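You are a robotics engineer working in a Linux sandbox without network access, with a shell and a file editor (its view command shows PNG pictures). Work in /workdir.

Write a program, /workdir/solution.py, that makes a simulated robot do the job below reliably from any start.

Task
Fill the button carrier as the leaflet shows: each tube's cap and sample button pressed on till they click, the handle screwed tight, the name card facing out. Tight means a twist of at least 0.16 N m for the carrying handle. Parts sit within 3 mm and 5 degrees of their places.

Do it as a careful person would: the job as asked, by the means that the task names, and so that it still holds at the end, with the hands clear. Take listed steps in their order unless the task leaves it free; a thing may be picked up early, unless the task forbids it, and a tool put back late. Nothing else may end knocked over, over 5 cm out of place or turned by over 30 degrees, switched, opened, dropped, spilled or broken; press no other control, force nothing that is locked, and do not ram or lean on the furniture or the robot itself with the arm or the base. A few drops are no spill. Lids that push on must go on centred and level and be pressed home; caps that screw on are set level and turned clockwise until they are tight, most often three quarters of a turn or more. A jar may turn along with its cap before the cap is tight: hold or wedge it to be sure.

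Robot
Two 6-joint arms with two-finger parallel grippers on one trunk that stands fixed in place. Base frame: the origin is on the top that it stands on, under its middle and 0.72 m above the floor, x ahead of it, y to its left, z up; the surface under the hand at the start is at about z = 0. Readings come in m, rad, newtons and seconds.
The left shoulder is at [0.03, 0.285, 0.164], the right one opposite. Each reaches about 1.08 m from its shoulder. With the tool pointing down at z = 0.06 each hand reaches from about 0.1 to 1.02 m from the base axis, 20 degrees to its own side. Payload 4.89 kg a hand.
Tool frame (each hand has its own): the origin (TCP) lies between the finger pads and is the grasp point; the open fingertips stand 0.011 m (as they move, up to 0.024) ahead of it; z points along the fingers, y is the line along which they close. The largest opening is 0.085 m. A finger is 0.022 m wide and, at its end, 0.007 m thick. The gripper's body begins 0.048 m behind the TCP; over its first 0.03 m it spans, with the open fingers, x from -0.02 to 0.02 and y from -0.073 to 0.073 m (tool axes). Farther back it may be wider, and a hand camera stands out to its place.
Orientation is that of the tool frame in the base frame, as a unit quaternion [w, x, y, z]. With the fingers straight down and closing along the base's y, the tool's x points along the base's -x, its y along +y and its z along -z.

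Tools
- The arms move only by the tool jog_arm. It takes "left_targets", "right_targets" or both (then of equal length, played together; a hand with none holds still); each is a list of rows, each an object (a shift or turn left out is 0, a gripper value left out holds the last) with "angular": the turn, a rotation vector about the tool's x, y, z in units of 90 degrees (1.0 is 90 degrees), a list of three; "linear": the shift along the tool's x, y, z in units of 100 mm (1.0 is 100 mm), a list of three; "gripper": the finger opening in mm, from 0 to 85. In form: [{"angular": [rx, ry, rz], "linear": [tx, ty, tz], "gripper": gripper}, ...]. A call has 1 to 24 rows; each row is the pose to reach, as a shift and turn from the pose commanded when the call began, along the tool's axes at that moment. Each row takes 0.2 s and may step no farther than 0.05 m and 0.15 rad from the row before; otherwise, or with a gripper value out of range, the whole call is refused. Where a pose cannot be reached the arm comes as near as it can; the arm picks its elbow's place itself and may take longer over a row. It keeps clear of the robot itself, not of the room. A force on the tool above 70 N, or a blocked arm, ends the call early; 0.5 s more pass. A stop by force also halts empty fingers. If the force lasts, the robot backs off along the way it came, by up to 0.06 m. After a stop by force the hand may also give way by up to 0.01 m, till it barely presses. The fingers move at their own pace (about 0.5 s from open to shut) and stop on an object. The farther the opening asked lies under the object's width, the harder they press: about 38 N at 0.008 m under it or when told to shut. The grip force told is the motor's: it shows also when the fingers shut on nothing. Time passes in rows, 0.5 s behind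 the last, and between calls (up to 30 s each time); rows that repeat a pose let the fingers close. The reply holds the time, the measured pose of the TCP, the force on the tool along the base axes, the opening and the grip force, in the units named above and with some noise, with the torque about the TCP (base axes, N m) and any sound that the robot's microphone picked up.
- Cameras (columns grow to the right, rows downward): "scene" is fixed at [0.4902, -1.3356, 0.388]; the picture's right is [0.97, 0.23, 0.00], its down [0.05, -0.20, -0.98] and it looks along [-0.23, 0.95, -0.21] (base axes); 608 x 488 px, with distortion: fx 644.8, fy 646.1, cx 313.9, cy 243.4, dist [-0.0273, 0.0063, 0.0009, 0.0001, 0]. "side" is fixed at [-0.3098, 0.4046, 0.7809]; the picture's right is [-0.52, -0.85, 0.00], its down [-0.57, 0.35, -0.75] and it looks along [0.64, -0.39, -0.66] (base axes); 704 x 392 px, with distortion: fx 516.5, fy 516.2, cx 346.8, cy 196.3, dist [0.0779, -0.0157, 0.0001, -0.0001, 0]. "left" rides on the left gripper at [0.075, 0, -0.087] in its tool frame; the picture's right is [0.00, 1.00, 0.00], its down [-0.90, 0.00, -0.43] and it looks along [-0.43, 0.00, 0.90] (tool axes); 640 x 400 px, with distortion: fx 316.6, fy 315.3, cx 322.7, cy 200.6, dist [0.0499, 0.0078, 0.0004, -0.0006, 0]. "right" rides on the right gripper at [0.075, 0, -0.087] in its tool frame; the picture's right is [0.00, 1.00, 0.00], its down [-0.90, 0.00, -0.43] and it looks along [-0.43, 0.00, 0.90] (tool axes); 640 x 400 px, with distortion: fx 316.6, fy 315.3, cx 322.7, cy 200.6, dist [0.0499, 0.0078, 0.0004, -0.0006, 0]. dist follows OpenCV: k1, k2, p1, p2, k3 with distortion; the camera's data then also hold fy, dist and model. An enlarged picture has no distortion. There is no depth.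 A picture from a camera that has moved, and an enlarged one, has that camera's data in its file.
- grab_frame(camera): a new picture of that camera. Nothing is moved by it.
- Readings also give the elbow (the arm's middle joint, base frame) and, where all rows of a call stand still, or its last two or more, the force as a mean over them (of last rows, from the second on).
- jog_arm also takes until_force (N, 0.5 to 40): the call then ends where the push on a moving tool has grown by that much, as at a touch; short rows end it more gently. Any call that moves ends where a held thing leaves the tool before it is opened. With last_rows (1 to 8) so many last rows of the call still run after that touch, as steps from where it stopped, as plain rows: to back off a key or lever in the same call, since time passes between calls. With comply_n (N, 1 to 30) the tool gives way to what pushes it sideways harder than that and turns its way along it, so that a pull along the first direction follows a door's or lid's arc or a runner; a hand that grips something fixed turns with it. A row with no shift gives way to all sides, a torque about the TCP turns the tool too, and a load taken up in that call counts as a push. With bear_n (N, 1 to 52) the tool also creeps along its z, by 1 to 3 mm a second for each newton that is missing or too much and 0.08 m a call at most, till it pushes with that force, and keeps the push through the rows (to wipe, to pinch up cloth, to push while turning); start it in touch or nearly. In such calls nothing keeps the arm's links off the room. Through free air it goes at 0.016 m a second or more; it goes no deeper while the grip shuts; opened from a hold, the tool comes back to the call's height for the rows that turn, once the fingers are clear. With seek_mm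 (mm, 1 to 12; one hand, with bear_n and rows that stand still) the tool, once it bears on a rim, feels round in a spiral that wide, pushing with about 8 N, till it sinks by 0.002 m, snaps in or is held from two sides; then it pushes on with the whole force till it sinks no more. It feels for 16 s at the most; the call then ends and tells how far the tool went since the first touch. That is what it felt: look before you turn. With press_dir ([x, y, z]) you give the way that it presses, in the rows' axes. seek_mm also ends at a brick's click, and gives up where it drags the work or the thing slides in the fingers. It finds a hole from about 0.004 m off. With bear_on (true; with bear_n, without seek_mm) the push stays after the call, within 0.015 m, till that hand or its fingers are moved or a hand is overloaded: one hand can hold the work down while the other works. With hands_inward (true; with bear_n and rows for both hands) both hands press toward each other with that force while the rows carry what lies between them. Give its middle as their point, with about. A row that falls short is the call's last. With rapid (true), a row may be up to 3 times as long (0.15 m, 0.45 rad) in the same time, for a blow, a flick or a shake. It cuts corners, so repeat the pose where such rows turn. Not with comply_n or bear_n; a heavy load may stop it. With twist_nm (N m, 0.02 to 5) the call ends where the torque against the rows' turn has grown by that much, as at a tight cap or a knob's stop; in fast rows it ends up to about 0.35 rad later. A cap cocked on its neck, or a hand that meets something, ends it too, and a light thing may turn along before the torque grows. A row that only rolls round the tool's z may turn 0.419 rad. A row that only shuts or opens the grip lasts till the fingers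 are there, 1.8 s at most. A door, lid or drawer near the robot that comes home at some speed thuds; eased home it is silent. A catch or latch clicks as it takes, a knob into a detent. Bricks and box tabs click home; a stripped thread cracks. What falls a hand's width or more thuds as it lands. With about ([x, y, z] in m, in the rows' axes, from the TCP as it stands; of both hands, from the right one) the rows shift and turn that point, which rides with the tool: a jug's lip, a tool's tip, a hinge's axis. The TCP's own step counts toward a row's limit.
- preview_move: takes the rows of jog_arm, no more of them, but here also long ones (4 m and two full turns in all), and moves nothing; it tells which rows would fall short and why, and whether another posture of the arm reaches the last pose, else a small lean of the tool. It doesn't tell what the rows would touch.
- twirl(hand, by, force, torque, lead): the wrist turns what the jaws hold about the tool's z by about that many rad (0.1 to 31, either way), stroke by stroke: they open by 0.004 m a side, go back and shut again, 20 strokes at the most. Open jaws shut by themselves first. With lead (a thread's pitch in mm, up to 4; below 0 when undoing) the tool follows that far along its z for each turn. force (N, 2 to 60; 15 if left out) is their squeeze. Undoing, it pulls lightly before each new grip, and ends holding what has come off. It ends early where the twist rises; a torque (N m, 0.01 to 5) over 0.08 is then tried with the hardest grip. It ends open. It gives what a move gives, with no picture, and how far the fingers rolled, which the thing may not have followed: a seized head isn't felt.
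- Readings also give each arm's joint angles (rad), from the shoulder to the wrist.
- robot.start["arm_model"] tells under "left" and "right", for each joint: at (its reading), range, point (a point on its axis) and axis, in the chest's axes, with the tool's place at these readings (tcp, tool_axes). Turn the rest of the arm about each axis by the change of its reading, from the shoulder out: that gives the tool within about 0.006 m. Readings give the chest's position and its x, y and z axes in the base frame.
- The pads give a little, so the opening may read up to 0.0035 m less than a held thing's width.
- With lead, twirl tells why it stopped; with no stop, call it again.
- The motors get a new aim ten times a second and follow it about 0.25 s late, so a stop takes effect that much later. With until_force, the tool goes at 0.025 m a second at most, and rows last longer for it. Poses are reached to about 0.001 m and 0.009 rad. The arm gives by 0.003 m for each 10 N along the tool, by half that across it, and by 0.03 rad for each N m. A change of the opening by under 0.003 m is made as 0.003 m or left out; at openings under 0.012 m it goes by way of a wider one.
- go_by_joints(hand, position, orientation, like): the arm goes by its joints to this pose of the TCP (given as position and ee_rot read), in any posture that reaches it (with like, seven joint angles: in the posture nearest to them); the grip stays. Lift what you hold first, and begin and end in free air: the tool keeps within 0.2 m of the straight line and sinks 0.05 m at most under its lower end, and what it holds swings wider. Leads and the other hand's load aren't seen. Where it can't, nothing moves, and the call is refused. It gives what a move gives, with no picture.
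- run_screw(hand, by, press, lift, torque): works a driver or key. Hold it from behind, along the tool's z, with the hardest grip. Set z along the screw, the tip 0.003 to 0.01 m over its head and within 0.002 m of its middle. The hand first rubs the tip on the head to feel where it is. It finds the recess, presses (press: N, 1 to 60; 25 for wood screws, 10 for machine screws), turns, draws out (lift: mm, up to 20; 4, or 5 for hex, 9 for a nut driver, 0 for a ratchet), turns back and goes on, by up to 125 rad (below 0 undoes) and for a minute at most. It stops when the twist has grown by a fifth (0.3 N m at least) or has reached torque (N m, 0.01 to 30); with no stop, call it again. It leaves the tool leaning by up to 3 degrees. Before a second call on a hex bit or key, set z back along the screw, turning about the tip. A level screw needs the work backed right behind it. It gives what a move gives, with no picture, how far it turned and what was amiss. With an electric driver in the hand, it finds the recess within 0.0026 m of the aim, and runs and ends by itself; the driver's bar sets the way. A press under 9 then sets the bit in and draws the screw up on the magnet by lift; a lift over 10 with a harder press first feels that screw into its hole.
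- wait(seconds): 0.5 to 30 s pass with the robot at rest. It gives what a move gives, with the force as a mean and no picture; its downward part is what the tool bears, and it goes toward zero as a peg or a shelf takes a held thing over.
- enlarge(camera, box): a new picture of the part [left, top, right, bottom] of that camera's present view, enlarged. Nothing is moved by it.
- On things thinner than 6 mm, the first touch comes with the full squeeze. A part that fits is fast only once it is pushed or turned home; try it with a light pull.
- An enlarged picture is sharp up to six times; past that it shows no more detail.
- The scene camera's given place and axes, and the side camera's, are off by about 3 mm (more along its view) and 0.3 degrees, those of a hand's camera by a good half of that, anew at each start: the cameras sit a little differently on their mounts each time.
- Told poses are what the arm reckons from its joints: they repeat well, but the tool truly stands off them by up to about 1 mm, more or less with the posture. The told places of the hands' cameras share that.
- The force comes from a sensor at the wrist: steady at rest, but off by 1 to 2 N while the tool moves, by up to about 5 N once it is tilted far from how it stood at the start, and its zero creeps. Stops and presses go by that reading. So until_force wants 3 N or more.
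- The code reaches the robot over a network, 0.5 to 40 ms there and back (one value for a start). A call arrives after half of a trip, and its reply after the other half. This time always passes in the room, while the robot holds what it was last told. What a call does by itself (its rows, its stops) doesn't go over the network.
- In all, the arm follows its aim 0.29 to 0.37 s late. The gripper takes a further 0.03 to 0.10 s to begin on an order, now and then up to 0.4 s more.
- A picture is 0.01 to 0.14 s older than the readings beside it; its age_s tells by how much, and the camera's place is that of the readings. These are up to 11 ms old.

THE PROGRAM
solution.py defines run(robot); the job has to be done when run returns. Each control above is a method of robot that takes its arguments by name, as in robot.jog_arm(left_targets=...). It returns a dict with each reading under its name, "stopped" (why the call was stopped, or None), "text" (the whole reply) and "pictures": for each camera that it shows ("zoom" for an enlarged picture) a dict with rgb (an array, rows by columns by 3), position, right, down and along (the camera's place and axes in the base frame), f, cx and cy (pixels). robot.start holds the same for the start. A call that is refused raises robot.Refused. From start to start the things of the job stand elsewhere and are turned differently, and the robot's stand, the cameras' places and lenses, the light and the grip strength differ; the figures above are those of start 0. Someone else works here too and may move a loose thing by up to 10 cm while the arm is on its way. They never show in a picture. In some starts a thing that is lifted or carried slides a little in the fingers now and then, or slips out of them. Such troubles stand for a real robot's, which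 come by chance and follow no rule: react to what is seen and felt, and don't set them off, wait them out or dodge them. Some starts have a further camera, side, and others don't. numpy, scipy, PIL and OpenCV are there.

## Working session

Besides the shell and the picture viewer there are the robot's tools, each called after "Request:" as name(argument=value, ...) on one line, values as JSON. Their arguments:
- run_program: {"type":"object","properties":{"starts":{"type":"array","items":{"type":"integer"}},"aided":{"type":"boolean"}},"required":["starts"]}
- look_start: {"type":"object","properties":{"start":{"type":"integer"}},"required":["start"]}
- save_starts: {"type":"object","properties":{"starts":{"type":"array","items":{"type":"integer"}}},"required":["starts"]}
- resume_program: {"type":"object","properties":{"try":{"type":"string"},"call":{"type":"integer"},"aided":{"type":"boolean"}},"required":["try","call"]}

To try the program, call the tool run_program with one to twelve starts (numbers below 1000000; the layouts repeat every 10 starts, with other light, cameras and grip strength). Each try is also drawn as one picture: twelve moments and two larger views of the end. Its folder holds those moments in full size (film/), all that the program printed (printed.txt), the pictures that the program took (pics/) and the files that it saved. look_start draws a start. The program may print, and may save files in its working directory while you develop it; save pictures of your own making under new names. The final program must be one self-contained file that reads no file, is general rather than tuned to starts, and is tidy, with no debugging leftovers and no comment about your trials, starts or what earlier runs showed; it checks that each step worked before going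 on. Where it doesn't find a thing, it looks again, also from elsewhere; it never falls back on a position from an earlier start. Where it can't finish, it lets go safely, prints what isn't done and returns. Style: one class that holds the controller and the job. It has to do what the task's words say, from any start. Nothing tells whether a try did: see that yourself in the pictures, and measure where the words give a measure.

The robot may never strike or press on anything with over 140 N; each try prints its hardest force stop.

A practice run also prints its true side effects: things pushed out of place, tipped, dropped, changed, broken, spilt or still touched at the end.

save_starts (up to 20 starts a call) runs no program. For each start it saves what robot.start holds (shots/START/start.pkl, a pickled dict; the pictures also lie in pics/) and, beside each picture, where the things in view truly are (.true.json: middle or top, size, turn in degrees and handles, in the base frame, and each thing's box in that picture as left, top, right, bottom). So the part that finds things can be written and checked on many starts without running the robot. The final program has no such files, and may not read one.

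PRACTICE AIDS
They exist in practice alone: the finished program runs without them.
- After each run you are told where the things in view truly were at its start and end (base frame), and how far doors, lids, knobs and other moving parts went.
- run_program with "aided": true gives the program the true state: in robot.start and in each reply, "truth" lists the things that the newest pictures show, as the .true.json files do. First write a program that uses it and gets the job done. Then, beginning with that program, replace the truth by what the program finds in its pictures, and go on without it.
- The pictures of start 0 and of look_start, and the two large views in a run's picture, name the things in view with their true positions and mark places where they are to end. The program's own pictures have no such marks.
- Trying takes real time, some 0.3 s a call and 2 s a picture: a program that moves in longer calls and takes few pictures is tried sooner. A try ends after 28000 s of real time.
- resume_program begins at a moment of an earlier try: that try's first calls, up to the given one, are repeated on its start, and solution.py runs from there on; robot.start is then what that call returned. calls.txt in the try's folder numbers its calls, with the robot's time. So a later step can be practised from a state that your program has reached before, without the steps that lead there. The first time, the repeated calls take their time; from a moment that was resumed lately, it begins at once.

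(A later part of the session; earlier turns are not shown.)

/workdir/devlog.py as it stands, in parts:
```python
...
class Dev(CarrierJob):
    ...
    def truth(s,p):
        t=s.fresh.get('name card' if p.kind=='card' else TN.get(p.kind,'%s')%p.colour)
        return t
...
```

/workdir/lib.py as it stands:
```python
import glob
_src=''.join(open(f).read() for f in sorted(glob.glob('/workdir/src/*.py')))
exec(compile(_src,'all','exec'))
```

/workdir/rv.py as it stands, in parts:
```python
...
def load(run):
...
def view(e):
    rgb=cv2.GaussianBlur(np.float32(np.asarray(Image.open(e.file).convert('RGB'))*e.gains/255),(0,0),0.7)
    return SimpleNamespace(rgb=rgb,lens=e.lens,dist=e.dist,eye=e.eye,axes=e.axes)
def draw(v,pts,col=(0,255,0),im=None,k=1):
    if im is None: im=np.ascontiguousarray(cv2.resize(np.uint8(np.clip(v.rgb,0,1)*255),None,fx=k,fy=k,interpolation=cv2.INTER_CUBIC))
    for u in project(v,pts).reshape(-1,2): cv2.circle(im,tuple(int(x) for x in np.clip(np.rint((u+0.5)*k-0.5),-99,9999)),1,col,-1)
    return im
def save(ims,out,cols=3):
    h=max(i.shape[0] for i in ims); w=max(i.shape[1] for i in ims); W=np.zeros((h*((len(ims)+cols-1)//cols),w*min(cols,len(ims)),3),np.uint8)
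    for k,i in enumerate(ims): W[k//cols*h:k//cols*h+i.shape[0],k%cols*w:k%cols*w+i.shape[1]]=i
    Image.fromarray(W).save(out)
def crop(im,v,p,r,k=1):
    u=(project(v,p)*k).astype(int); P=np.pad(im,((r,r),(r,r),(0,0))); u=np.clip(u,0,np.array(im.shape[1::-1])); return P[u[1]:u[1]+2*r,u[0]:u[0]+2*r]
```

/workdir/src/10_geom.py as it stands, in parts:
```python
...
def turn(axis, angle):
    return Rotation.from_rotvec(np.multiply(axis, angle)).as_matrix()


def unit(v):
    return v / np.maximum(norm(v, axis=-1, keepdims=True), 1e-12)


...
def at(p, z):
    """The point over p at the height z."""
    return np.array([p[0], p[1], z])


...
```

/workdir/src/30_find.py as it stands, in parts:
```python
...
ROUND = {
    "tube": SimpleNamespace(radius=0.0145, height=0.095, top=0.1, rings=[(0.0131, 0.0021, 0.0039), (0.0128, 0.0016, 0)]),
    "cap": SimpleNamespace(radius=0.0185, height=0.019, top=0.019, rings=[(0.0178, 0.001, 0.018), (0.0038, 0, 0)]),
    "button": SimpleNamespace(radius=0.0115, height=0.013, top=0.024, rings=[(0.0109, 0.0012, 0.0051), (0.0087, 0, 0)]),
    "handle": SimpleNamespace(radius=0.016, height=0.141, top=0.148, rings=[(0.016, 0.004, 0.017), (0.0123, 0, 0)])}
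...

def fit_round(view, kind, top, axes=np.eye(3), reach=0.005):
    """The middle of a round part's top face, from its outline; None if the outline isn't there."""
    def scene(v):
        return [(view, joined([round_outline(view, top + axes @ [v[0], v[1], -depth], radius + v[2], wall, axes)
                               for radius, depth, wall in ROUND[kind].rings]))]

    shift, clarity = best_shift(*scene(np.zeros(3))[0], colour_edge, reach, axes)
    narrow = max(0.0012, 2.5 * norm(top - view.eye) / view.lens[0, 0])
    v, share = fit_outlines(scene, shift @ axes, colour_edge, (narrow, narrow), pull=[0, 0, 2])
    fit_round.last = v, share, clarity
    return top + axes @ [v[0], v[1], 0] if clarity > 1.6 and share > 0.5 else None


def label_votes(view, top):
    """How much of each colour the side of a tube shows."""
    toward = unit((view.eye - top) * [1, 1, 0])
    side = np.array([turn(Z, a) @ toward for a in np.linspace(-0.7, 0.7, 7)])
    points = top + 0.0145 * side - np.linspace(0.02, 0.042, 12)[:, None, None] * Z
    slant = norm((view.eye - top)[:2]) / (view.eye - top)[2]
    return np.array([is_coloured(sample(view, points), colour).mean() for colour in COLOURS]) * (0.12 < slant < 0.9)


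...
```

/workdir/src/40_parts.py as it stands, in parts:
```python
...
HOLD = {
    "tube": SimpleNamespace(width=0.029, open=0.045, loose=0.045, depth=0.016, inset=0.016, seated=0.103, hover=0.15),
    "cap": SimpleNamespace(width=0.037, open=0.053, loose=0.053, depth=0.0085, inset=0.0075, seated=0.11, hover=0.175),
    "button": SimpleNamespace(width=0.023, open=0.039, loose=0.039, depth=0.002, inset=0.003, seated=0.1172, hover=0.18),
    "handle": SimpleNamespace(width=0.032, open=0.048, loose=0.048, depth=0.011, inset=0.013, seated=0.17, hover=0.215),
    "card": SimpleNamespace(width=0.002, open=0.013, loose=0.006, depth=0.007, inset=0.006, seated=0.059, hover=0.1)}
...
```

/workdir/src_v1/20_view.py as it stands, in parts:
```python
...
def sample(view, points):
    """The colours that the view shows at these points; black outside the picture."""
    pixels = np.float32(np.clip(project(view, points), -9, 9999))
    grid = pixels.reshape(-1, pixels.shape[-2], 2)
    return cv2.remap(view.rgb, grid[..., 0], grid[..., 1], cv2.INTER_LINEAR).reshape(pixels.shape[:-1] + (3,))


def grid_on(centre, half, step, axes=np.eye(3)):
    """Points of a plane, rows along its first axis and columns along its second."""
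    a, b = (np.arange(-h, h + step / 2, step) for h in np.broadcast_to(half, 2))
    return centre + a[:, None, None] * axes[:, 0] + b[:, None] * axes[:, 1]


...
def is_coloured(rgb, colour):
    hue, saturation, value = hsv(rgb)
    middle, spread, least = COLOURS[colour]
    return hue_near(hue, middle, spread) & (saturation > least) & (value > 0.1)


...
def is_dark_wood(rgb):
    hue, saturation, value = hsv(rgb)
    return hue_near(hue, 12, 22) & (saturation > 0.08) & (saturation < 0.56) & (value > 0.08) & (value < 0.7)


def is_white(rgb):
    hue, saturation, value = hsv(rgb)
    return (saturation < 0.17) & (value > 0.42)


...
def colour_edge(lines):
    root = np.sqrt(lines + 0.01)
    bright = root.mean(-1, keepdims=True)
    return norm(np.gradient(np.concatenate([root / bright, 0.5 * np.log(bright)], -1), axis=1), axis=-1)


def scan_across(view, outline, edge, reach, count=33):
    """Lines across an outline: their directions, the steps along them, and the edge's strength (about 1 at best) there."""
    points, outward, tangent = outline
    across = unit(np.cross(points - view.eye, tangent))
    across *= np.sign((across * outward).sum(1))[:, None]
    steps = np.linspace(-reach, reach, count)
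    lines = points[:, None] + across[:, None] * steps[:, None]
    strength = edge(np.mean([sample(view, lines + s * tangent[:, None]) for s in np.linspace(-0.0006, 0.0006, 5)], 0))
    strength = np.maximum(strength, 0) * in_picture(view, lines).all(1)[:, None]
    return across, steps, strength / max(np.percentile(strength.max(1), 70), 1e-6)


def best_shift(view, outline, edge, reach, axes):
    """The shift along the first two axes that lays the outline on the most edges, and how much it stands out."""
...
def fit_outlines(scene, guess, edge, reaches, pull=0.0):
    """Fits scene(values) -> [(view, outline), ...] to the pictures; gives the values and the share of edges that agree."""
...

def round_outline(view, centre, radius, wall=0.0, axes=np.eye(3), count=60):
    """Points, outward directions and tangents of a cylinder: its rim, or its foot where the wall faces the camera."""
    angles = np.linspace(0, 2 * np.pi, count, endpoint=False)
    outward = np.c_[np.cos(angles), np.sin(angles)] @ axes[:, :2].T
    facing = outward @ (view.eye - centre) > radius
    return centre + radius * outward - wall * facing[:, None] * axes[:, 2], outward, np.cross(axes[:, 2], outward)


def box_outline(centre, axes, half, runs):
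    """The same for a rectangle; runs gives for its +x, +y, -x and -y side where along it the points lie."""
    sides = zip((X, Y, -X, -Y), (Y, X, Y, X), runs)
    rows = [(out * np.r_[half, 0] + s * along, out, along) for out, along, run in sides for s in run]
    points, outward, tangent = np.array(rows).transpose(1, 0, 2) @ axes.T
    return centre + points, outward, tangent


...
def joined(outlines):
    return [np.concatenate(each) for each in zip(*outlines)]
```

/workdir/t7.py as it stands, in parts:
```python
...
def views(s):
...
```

View /workdir/v/b.png

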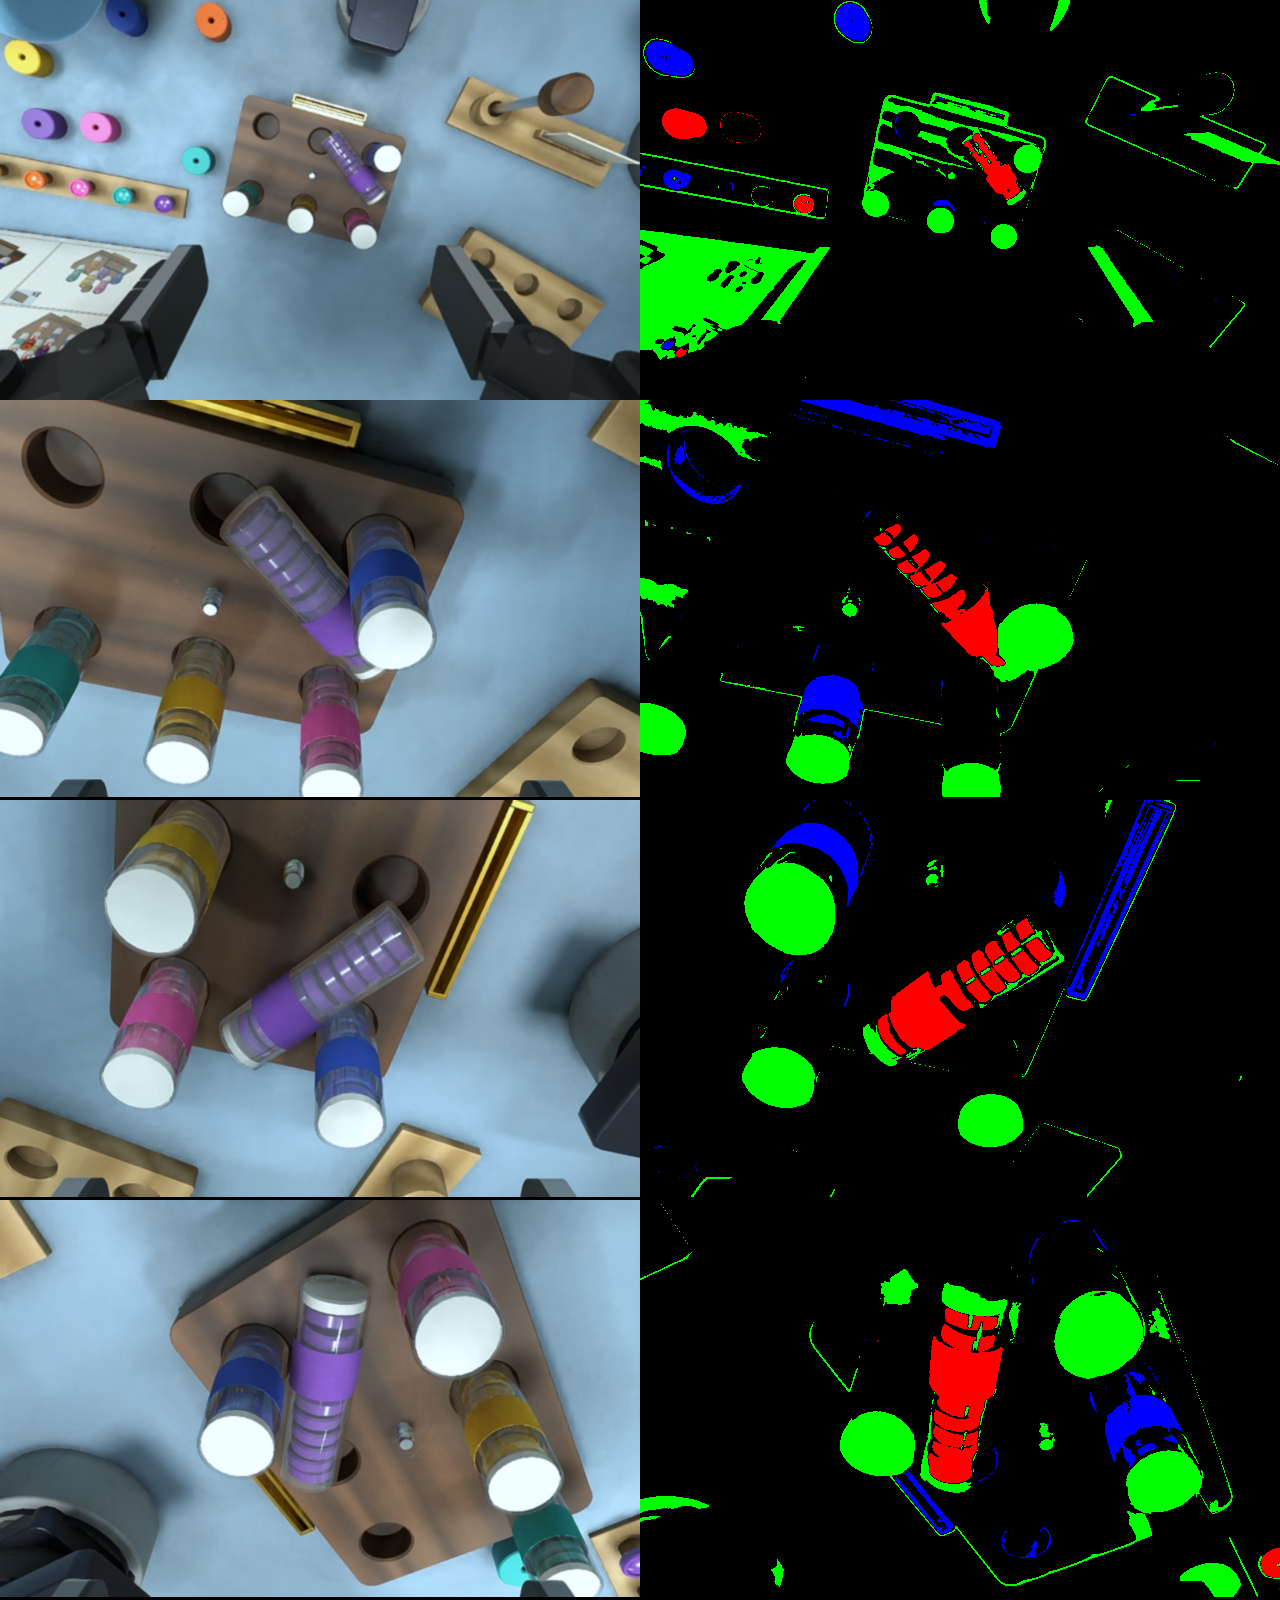

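```bash
cd /workdir && python3 - <<'EOF'
s=open('src/20_view.py').read()
old=s[s.index('def round_outline('):s.index('def box_outline(')]
new='''def round_outline(view, top, radius, wall=0.0, up=Z, count=60):
    """Points, outward directions and tangents round a cylinder that goes down from top by wall; also for rows of poses."""
    top, up = top[..., None, :], up[..., None, :]
    side = unit(np.cross(up, view.eye - top))
    run = np.linspace(0, wall, int(count * wall / (6.3 * radius)) + 2)[1:-1]
    angles = np.r_[np.arange(0.5, count) * 2 * np.pi / count, np.repeat([0.5 * np.pi, 1.5 * np.pi], len(run))][:, None]
    outward = np.cos(angles) * np.cross(side, up) + np.sin(angles) * side
    foot = (np.cos(angles) > 0) == ((up * (view.eye - top)).sum(-1, keepdims=True) > 0)
    rim = np.arange(len(angles))[:, None] < count
    depth = np.where(rim, wall * foot, np.r_[np.zeros(count), run, run][:, None])
    return top + radius * outward - depth * up, outward + up * rim * (1 - 2 * foot) * (wall > 0), np.where(rim, np.cross(up, outward), up)


'''
s=s.replace(old,new)
s=s.replace('''def scan_across(view, outline, edge, reach, count=33):
    """Lines across an outline: their directions, the steps along them, and the edge's strength (about 1 at best) there."""
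    points, outward, tangent = outline
    across = unit(np.cross(points - view.eye, tangent))
    across *= np.sign((across * outward).sum(1))[:, None]
''','''def across_of(view, outline):
    """The directions that cross an outline outward, square to the line of sight."""
    points, outward, tangent = outline
    across = unit(np.cross(points - view.eye, tangent))
    return across * np.sign((across * outward).sum(-1, keepdims=True))


def edge_rating(view, outline, gap):
    """For each point of outlines: how clear an edge is there (0 to 1), and the colour just inside."""
    step = gap * across_of(view, outline)
    pairs = np.stack([sample(view, outline[0] - step), sample(view, outline[0] + step)], -2)
    strength = colour_edge(pairs.reshape(-1, 2, 3))[:, 0].reshape(pairs.shape[:-2])
    return strength / (strength + 0.1), pairs[..., 0, :]


def scan_across(view, outline, edge, reach, count=33):
    """Lines across an outline: their directions, the steps along them, and the edge's strength (about 1 at best) there."""
    points, tangent, across = outline[0], outline[2], across_of(view, outline)
''')
s=s.replace("return [np.concatenate(each) for each in zip(*outlines)]","return [np.concatenate(each, -2) for each in zip(*outlines)]")
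open('src/20_view.py','w').write(s)

s=open('src/30_find.py').read()
old=s[s.index('def fit_round('):s.index('def label_votes(')]
new='''def top_outline(view, kind, top, up=Z, wider=0.0):
    """The outline of a round part that is seen from over its top."""
    return joined([round_outline(view, top - depth * up, radius + wider, wall, up) for radius, depth, wall in ROUND[kind].rings])


def fit_round(view, kind, top):
    """The middle of an upright round part's top face, from its outline; None if the outline isn't there."""
    def scene(v):
        return [(view, top_outline(view, kind, top + at(v, 0), wider=v[2]))]

    shift, clarity = best_shift(*scene(np.zeros(3))[0], colour_edge, 0.005, np.eye(3))
    narrow = max(0.0012, 2.5 * norm(top - view.eye) / view.lens[0, 0])
    v, share = fit_outlines(scene, shift, colour_edge, (narrow, narrow), pull=[0, 0, 2])
    fit_round.last = v, share, clarity
    return top + at(v, 0) if clarity > 1.6 and share > 0.5 else None


def find_slide(view, kind, top, up, across):
    """How far a round part has slid between pads that close along across."""
    slides = np.array(list(itertools.product(np.arange(-8, 9) * 0.00025, np.arange(-3, 4) * 0.0003, np.arange(-32, 13) * 0.0005)))
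    shifts = slides @ [np.cross(across, Z), across, Z]
    points, outward, tangent = top_outline(view, kind, top, up)
    score = edge_rating(view, (points + shifts[:, None], outward, tangent), 0.0003)[0].mean(1)
    best = (score - 0.02 * (slides[:, 0] / 0.001) ** 2).argmax()
    find_slide.last = score[best] / np.median(score)
    return shifts[best] * (score[best] > 1.4 * np.median(score))


'''
s=s.replace(old,new)
open('src/30_find.py','w').write(s)
EOF
cat > t40.py <<'EOF'
# regression of fit_round on spot / seated / seat pictures, and of find_slide
from rv import *
import sys
TN={'tube':'%s button tube','cap':'%s cap','button':'%s sample button'}
out={}
np.set_printoptions(precision=2)
for d in sorted(glob.glob('runs/026*')+glob.glob('runs/025_start4[19]')+glob.glob('runs/022_start3[04]')):
    run=os.path.basename(d)
    if not os.path.exists(d+'/views.pkl'): continue
    for e in load(run):
        if e.why not in('spot','see_seated','sight_seat') or not e.box or e.now=='card': continue
        k=e.now.split()[-1]; c=e.now.split()[0]
        if e.why=='sight_seat': k={'cap':'tube','button':'cap'}[k]
        t=e.truth.get(TN[k]%c) if k in TN else None
        z=ROUND[k].top if e.why=='spot' else HOLD[k].seated+(e.why=='see_seated')*{'tube':0,'handle':0.005}.get(k,0.001)
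        v=view(e)
        if t: top=at(t['centre'],z)
        elif k=='handle' and e.why=='see_seated': top=at(e.carrier,z)
        else: continue
        r=fit_round(v,k,top+[0.002,-0.001,0]); last=fit_round.last
        if r is None or norm(r-top)>0.0025: print(run,e.n,e.why,e.now,None if r is None else (r-top)*1e3,last[1:],t and t['tilt'])
        if r is not None: out.setdefault((k,e.why),[]).append(np.r_[(r-top)[:2]*1e3,last[0][2]*1e3,last[1:]])
for k,a in sorted(out.items()): print(k,len(a),np.median(a,0),np.std(a,0)[:3],np.min(a,0)[3:])
EOF
python3 t40.py
```

```text
025_start41 213 see_seated purple cap None (np.float64(0.42028985507246375), np.float32(2.6100235)) 0
025_start41 317 sight_seat blue button None (np.float64(0.5), np.float32(2.4793847)) 0
026_start44 190 see_seated blue cap None (np.float64(0.427536231884058), np.float32(2.410392)) 19
('button', 'see_seated') 31 [ 0.03  0.01 -0.01  0.78  2.23] [0.64 0.52 0.09] [0.61 1.85]
('button', 'spot') 34 [0.03 0.02 0.09 0.84 2.6 ] [0.62 0.51 0.12] [0.7  2.27]
('cap', 'see_seated') 41 [-0.1   0.31  0.17  0.7   3.38] [0.63 0.58 0.05] [0.51 2.39]
('cap', 'sight_seat') 37 [ 0.23 -0.02  0.14  0.72  3.52] [0.71 0.53 0.08] [0.53 2.42]
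('cap', 'spot') 43 [-0.11  0.12  0.03  0.75  3.46] [0.62 0.56 0.08] [0.53 2.5 ]
('handle', 'see_seated') 8 [0.88 0.84 0.05 0.71 3.44] [0.36 0.67 0.05] [0.67 2.34]
('tube', 'see_seated') 52 [-0.04  0.14  0.25  0.85  4.43] [0.62 0.43 0.08] [0.58 2.89]
('tube', 'sight_seat') 53 [0.11 0.38 0.25 0.72 3.53] [0.83 0.62 0.15] [0.52 2.26]
('tube', 'spot') 54 [0.24 0.2  0.23 0.89 4.12] [0.51 0.38 0.05] [0.74 2.7 ]
```

```bash
cd /workdir && python3 - <<'EOF'
s=open('src/30_find.py').read()
s=s.replace("round_outline(view, top - depth * up, radius + wider, wall, up) for radius, depth, wall in ROUND[kind].rings])",
"round_outline(view, top - depth * up, radius + wider, wall, up, int(4000 * radius))\n                   for radius, depth, wall in ROUND[kind].rings])")
s=s.replace("clarity > 1.6 and share > 0.5 else None","clarity > 1.6 and share > 0.45 else None")
open('src/30_find.py','w').write(s)
EOF
python3 t40.py
cat > t41.py <<'EOF'
from rv import *
L=[e for e in load('026_start40') if e.why=='_fit'][2:5]
ims=[]
for e in L:
    v=view(e); c=np.array([.188,.020,.0445]); ims.append(crop(draw(v,np.zeros((1,3))+9,k=3),v,c,330,3))
L=[e for e in load('025_start40') if e.n in(126,157) or 112<e.n<126]
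print([(e.n,e.why) for e in L])
for e in L[-4:-1]:
    v=view(e); t=e.truth.get('pink cap'); ims.append(crop(draw(v,np.zeros((1,3))+9,k=2),v,np.array(t['centre']),330,2)); print(t)
save(ims,'v/a.png',3)
EOF
python3 t41.py
```

```text
[(114, 'views_of'), (120, 'spot'), (126, 'check_hold'), (157, 'check_hold')]
{'name': 'pink cap', 'centre': [0.273, -0.343, 0.021], 'size': [0.037, 0.037, 0.019], 'yaw': -90.0, 'tilt': 156, 'foot_top_z': [0.003, 0.039]}
{'name': 'pink cap', 'centre': [0.273, -0.343, 0.021], 'size': [0.037, 0.037, 0.019], 'yaw': -90.0, 'tilt': 156, 'foot_top_z': [0.003, 0.039]}
{'name': 'pink cap', 'centre': [0.248, 0.04, 0.178], 'size': [0.037, 0.037, 0.019], 'yaw': -74.0, 'tilt': 157, 'foot_top_z': [0.16, 0.195]}Traceback (most recent call last):
  File "/workdir/t40.py", line 20, in <module>
    r=fit_round(v,k,top+[0.002,-0.001,0]); last=fit_round.last
  File "all", line 545, in fit_round
  File "all", line 432, in fit_outlines
    return func(*args, **kwargs)
    result = trf(vector_fun.fun, vector_fun.jac, x0, f0, J0, lb, ub, ftol, xtol,
                 gtol, max_nfev, x_scale, loss_function, tr_solver,
                 tr_options.copy(), verbose, callback=callback_wrapped)
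    return trf_no_bounds(
        fun, jac, x0, f0, J0, ftol, xtol, gtol, max_nfev, x_scale,
        loss_function, tr_solver, tr_options, verbose, callback=callback)
    f_new = fun(x_new)
    self._update_fun()
    ~~~~~~~~~~~~~~~~^^
    self.f = self.fun_wrapped(xp_copy(self.x))
             ~~~~~~~~~~~~~~~~^^^^^^^^^^^^^^^^^
    return np.atleast_1d(self.fun(x))
                         ~~~~~~~~^^^
    return self.f(x, *self.args, **self.kwargs)
           ~~~~~~^^^^^^^^^^^^^^^^^^^^^^^^^^^^^^
  File "all", line 432, in <lambda>
  File "all", line 429, in misses
ValueError: operands could not be broadcast together with shapes (106,3) (108,3) 
```

View /workdir/v/a.png

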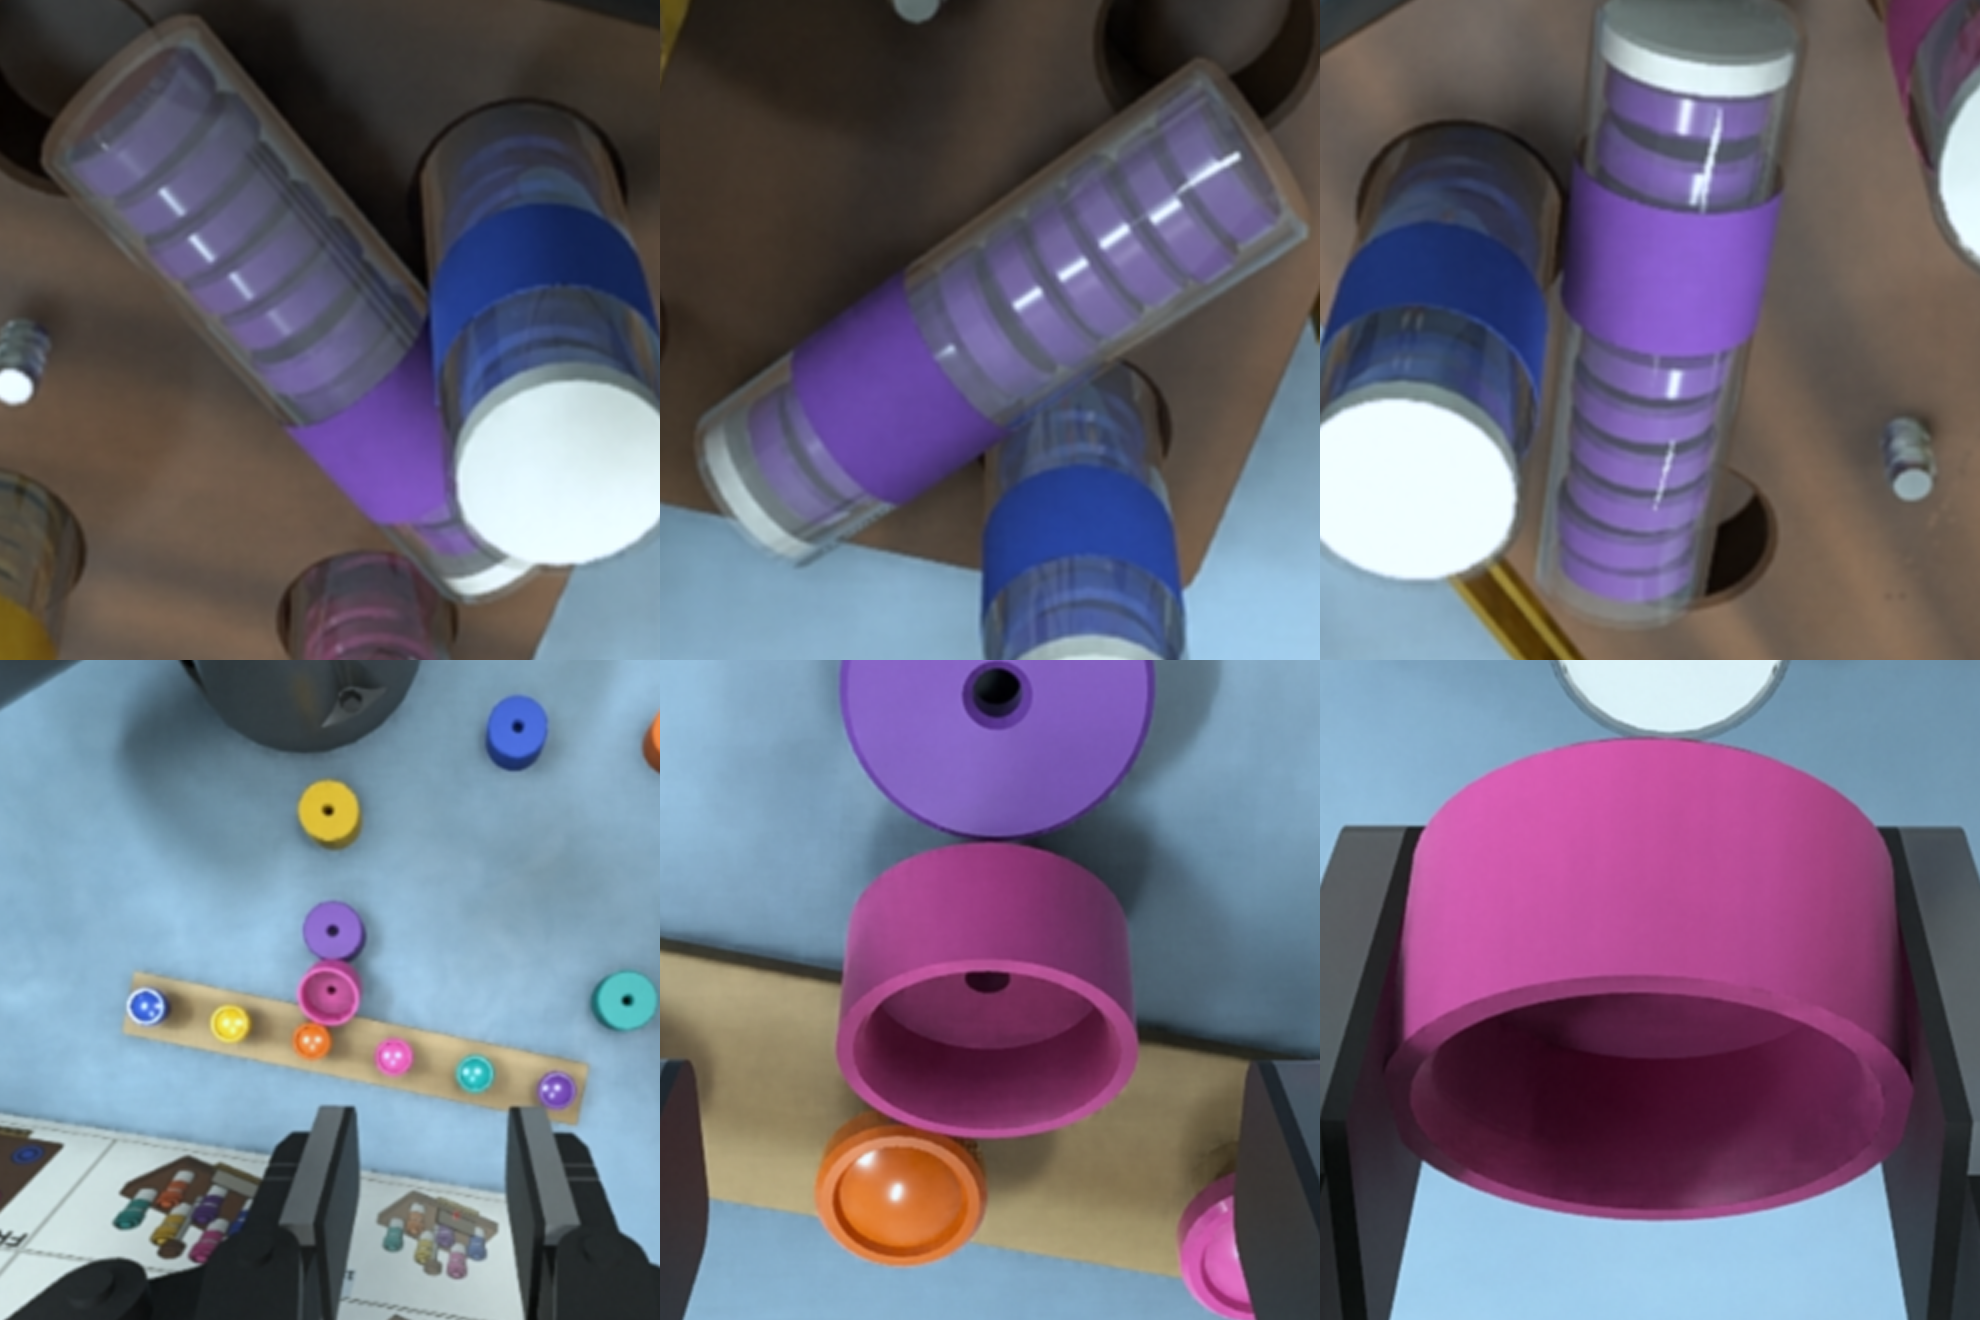

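```bash
cd /workdir && python3 - <<'EOF'
s=open('src/20_view.py').read()
s=s.replace("run = np.linspace(0, wall, int(count * wall / (6.3 * radius)) + 2)[1:-1]","run = np.arange(0.002, wall, max(wall / 12, 0.002))")
open('src/20_view.py','w').write(s)
EOF
python3 t40.py
cat > src/35_fallen.py <<'EOF'


# ---------------------------------------------------------------- finding what has fallen

# The cylinders that make up each round part, its plainest one first: radius, depth under the part's top, length, what it
# looks like, and the end of the part that has to face the camera for it to show (1 the top, -1 the foot, 0 either).
PIECES = {"tube": [(0.0147, 0.02, 0.022, "part", 0), (0.0131, 0.0021, 0.0039, "white", 0), (0.0145, 0, 0.095, "any", 0)],
          "cap": [(0.018, 0.001, 0.018, "part", 0), (0.0038, 0, 0, "any", 1), (0.0162, 0.019, 0, "part", -1)],
          "button": [(0.011, 0.0012, 0.0051, "part", 0), (0.0085, 0, 0, "part", 1), (0.0025, 0.0065, 0.0065, "part", -1)],
          "handle": [(0.016, 0.004, 0.017, "part", 0), (0.006, 0.026, 0.115, "any", 0)]}


def heart_depth(kind):
    """How deep under a part's top the middle of its plainest piece lies."""
    return np.dot(PIECES[kind][0][1:3], [1, 0.5])


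def is_like(rgb, part):
    return is_coloured(rgb, part.colour) if part.colour else is_dark_wood(rgb) if part.kind == "handle" else is_white(rgb)


def stray_rays(view, part):
    """For each patch that looks like the part: points on the line of sight to it, from the table upward."""
    mask = cv2.morphologyEx(np.uint8(is_like(view.rgb, part)), cv2.MORPH_OPEN, np.ones((3, 3)))
    _, _, stats, middles = cv2.connectedComponentsWithStats(mask)
    rays = []
    for area, middle in zip(stats[1:, cv2.CC_STAT_AREA], middles[1:]):
        flat = cv2.undistortPoints(middle[None, None], view.lens, view.dist)[0, 0]
        sight = view.axes @ np.r_[flat, 1]
        depths = (np.arange(0.002, 0.17, 0.003) - view.eye[2]) / min(sight[2], -1e-3)
        if sight[2] < -0.4 and 7e-5 < area * (depths[0] / view.lens[0, 0]) ** 2 < 0.008:
            rays.append(view.eye + depths[:, None] * sight)
    return rays


def rate_poses(views, part, hearts, ups, gap):
    """How well the views show a round part in each of these poses."""
    score = np.zeros(len(hearts))
    for view, (radius, depth, wall, looks, end) in itertools.product(views, PIECES[part.kind]):
        tops = hearts + (heart_depth(part.kind) - depth) * ups
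        clear, inside = edge_rating(view, round_outline(view, tops, radius, wall, ups, 24), min(gap, radius / 2))
        if looks != "any":
            clear = (0.3 + clear) * (is_white(inside) if looks == "white" else is_like(inside, part))
        score += clear.mean(1) * (np.where(end * (ups * (view.eye - tops)).sum(1) > 0, 0.3, 0) if end else 1)
    return score / len(views)


def fit_fallen(views, part, ray):
    """The top and the axes of a round part that lies in any pose near a line of sight, and how well it shows there."""
    random, radius = np.random.default_rng(0), PIECES[part.kind][0][0]
    places = (ray[:, None, None] + grid_on(np.zeros(3), 0.009, 0.003)).reshape(-1, 1, 3)
    ball = radius * unit(random.normal(size=(50, 3))) * random.random((50, 1)) ** 0.3
    filled = sum(is_like(sample(view, places + ball), part).mean(1) for view in views)
    ups = unit(random.normal(size=(1500, 3)))
    hearts = places[np.argsort(-filled)[:6], 0].mean(0) + 0 * ups
    for gap, count in ((0.003, 100), (0.002, 50), (0.0012, 25), (0.0007, 15), (0.0004, 10)):
        best = np.argsort(-rate_poses(views, part, hearts, ups, gap))[:count]
        hearts, ups = np.vstack([hearts[best]] * 2), np.vstack([ups[best], -ups[best]])
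        score = rate_poses(views, part, hearts, ups, gap)
        for _ in range(12):
            shift, lean = gap * random.normal(size=(2, 2 * count, 3)) * random.random((2, 2 * count, 1))
            tried = hearts + shift, unit(ups + lean / max(radius, ROUND[part.kind].height / 3))
            rating = rate_poses(views, part, *tried, gap)
            better = rating > score
            hearts[better], ups[better], score[better] = tried[0][better], tried[1][better], rating[better]
    heart, up = hearts[score.argmax()], ups[score.argmax()]
    tilt, yaw = np.arccos(up[2]), np.arctan2(up[1], up[0])
    square = np.round(tilt / (np.pi / 2)) * np.pi / 2
    axes = turn(Z, yaw) @ turn(Y, square if abs(tilt - square) < 0.05 else tilt)
    return heart + heart_depth(part.kind) * axes[:, 2], axes, score.max()
EOF
cat > t42.py <<'EOF'
from rv import *
import time
TN={'tube':'%s button tube','cap':'%s cap','button':'%s sample button'}
H={'tube':0.0475,'cap':0.0093,'button':0.0063,'handle':0.07}
ims=[]
for run,name,c in (('026_start40','purple tube',None),('026_start43','yellow tube',None),('026_start44','blue cap',None),('026_start45','blue button',None),('026_start47','orange button',None),('026_start46','handle',None),('026_start47','handle',None)):
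    L=[e for e in load(run) if e.why=='_fit' and e.now==name][1:]
    k=name.split()[-1]; part=SimpleNamespace(kind=k,colour=name.split()[0] if k!='handle' else None)
    t=L[0].truth.get(TN.get(k,'%s')%part.colour); V=[view(e) for e in L]
    rays=stray_rays(V[0],part); print(run,name,len(V),[r[0]*1e3 for r in rays],t and (t['centre'],t['tilt']))
    if len(V)<3 or not rays: continue
    aim=np.array(t['centre']) if t else V[1].eye+V[1].axes@np.r_[cv2.undistortPoints(np.array([[[320.,200]]]),V[1].lens,V[1].dist)[0,0],1]*0.26
    ray=min(rays,key=lambda r:norm(r-aim,axis=1).min())
    t0=time.time(); top,ax,sc=fit_fallen(V,part,ray); print('   ',(top-H[k]*ax[:,2])*1e3,np.degrees(np.arccos(ax[2,2])).round(1),round(sc,2),round(time.time()-t0,1))
    for v in V[1:]:
        pts=np.vstack([round_outline(v,top-d*ax[:,2],r,w,ax[:,2],24)[0] for r,d,w,_,_ in PIECES[k]])
        ims.append(crop(draw(v,pts,k=1.3),v,top-H[k]*ax[:,2],150,1.3))
save(ims,'v/a.png',6)
EOF
python3 t42.py
```

```text
026_start44 190 see_seated blue cap [0.56 2.56 0.  ] (np.float64(0.5392156862745098), np.float32(3.5106883)) 19
('button', 'see_seated') 31 [ 0.03  0.01 -0.02  0.77  2.2 ] [0.64 0.52 0.09] [0.6 1.8]
('button', 'spot') 34 [ 0.03 -0.02  0.09  0.83  2.63] [0.63 0.51 0.14] [0.7 2.3]
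('cap', 'see_seated') 43 [-0.06  0.36  0.22  0.83  4.85] [0.63 0.67 0.08] [0.54 3.51]
('cap', 'sight_seat') 38 [ 0.32 -0.11  0.2   0.82  4.7 ] [0.68 0.51 0.08] [0.61 2.75]
('cap', 'spot') 43 [-0.09  0.12  0.06  0.9   4.62] [0.62 0.56 0.09] [0.8 3.8]
('handle', 'see_seated') 8 [0.87 0.85 0.04 0.74 3.62] [0.37 0.67 0.05] [0.7  2.45]
('tube', 'see_seated') 52 [-0.04  0.14  0.24  0.85  4.46] [0.62 0.43 0.08] [0.57 2.83]
('tube', 'sight_seat') 53 [0.1  0.35 0.24 0.71 3.42] [0.83 0.62 0.14] [0.51 2.24]
('tube', 'spot') 54 [0.24 0.22 0.23 0.89 4.1 ] [0.51 0.38 0.05] [0.74 2.67]
026_start40 purple tube 4 [array([ 237.7, -357. ,    2. ]), array([192.6,  28.4,   2. ]), array([ 301. , -203.7,    2. ]), array([ 549.6, -323.1,    2. ])] ([0.188, 0.02, 0.044], 90)
    [188.5  19.9  44.9] 90.0 1.13 1.5
026_start43 yellow tube 4 [array([ 548.3, -310.7,    2. ])] ([0.313, -0.003, 0.048], 0)
    [ 558.2 -304.7    2.3] 49.9 0.21 1.5
026_start44 blue cap 4 [array([114.6, 140.4,   2. ])] ([0.116, 0.141, 0.106], 17)
    [116.3 141.5 104.5] 163.2 1.0 1.3
026_start45 blue button 4 [array([175.6, 148.5,   2. ]), array([168.9,  43.3,   2. ])] ([0.175, 0.148, 0.007], 180)
    [174.9 147.6   7. ] 176.2 1.03 1.2
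026_start47 orange button 4 [array([175. , -18.7,   2. ]), array([ 233.2, -114.4,    2. ]), array([ 432. , -405.3,    2. ])] None
    [ 234.  -113.1    4.5] 53.4 0.16 1.2
026_start46 handle 4 [array([ 43.2, 111.8,   2. ])] None
    [ 40.1 115.1  69.5] 4.4 0.43 1.1
026_start47 handle 4 [array([ 399.1, -262.5,    2. ]), array([ 406.8, -397.1,    2. ]), array([ 407.7, -354.4,    2. ]), array([ 419.3, -382.4,    2. ]), array([ 511.5, -328.8,    2. ])] None
    [ 403.7 -277.2  -37.8] 37.7 0.1 1.1
```

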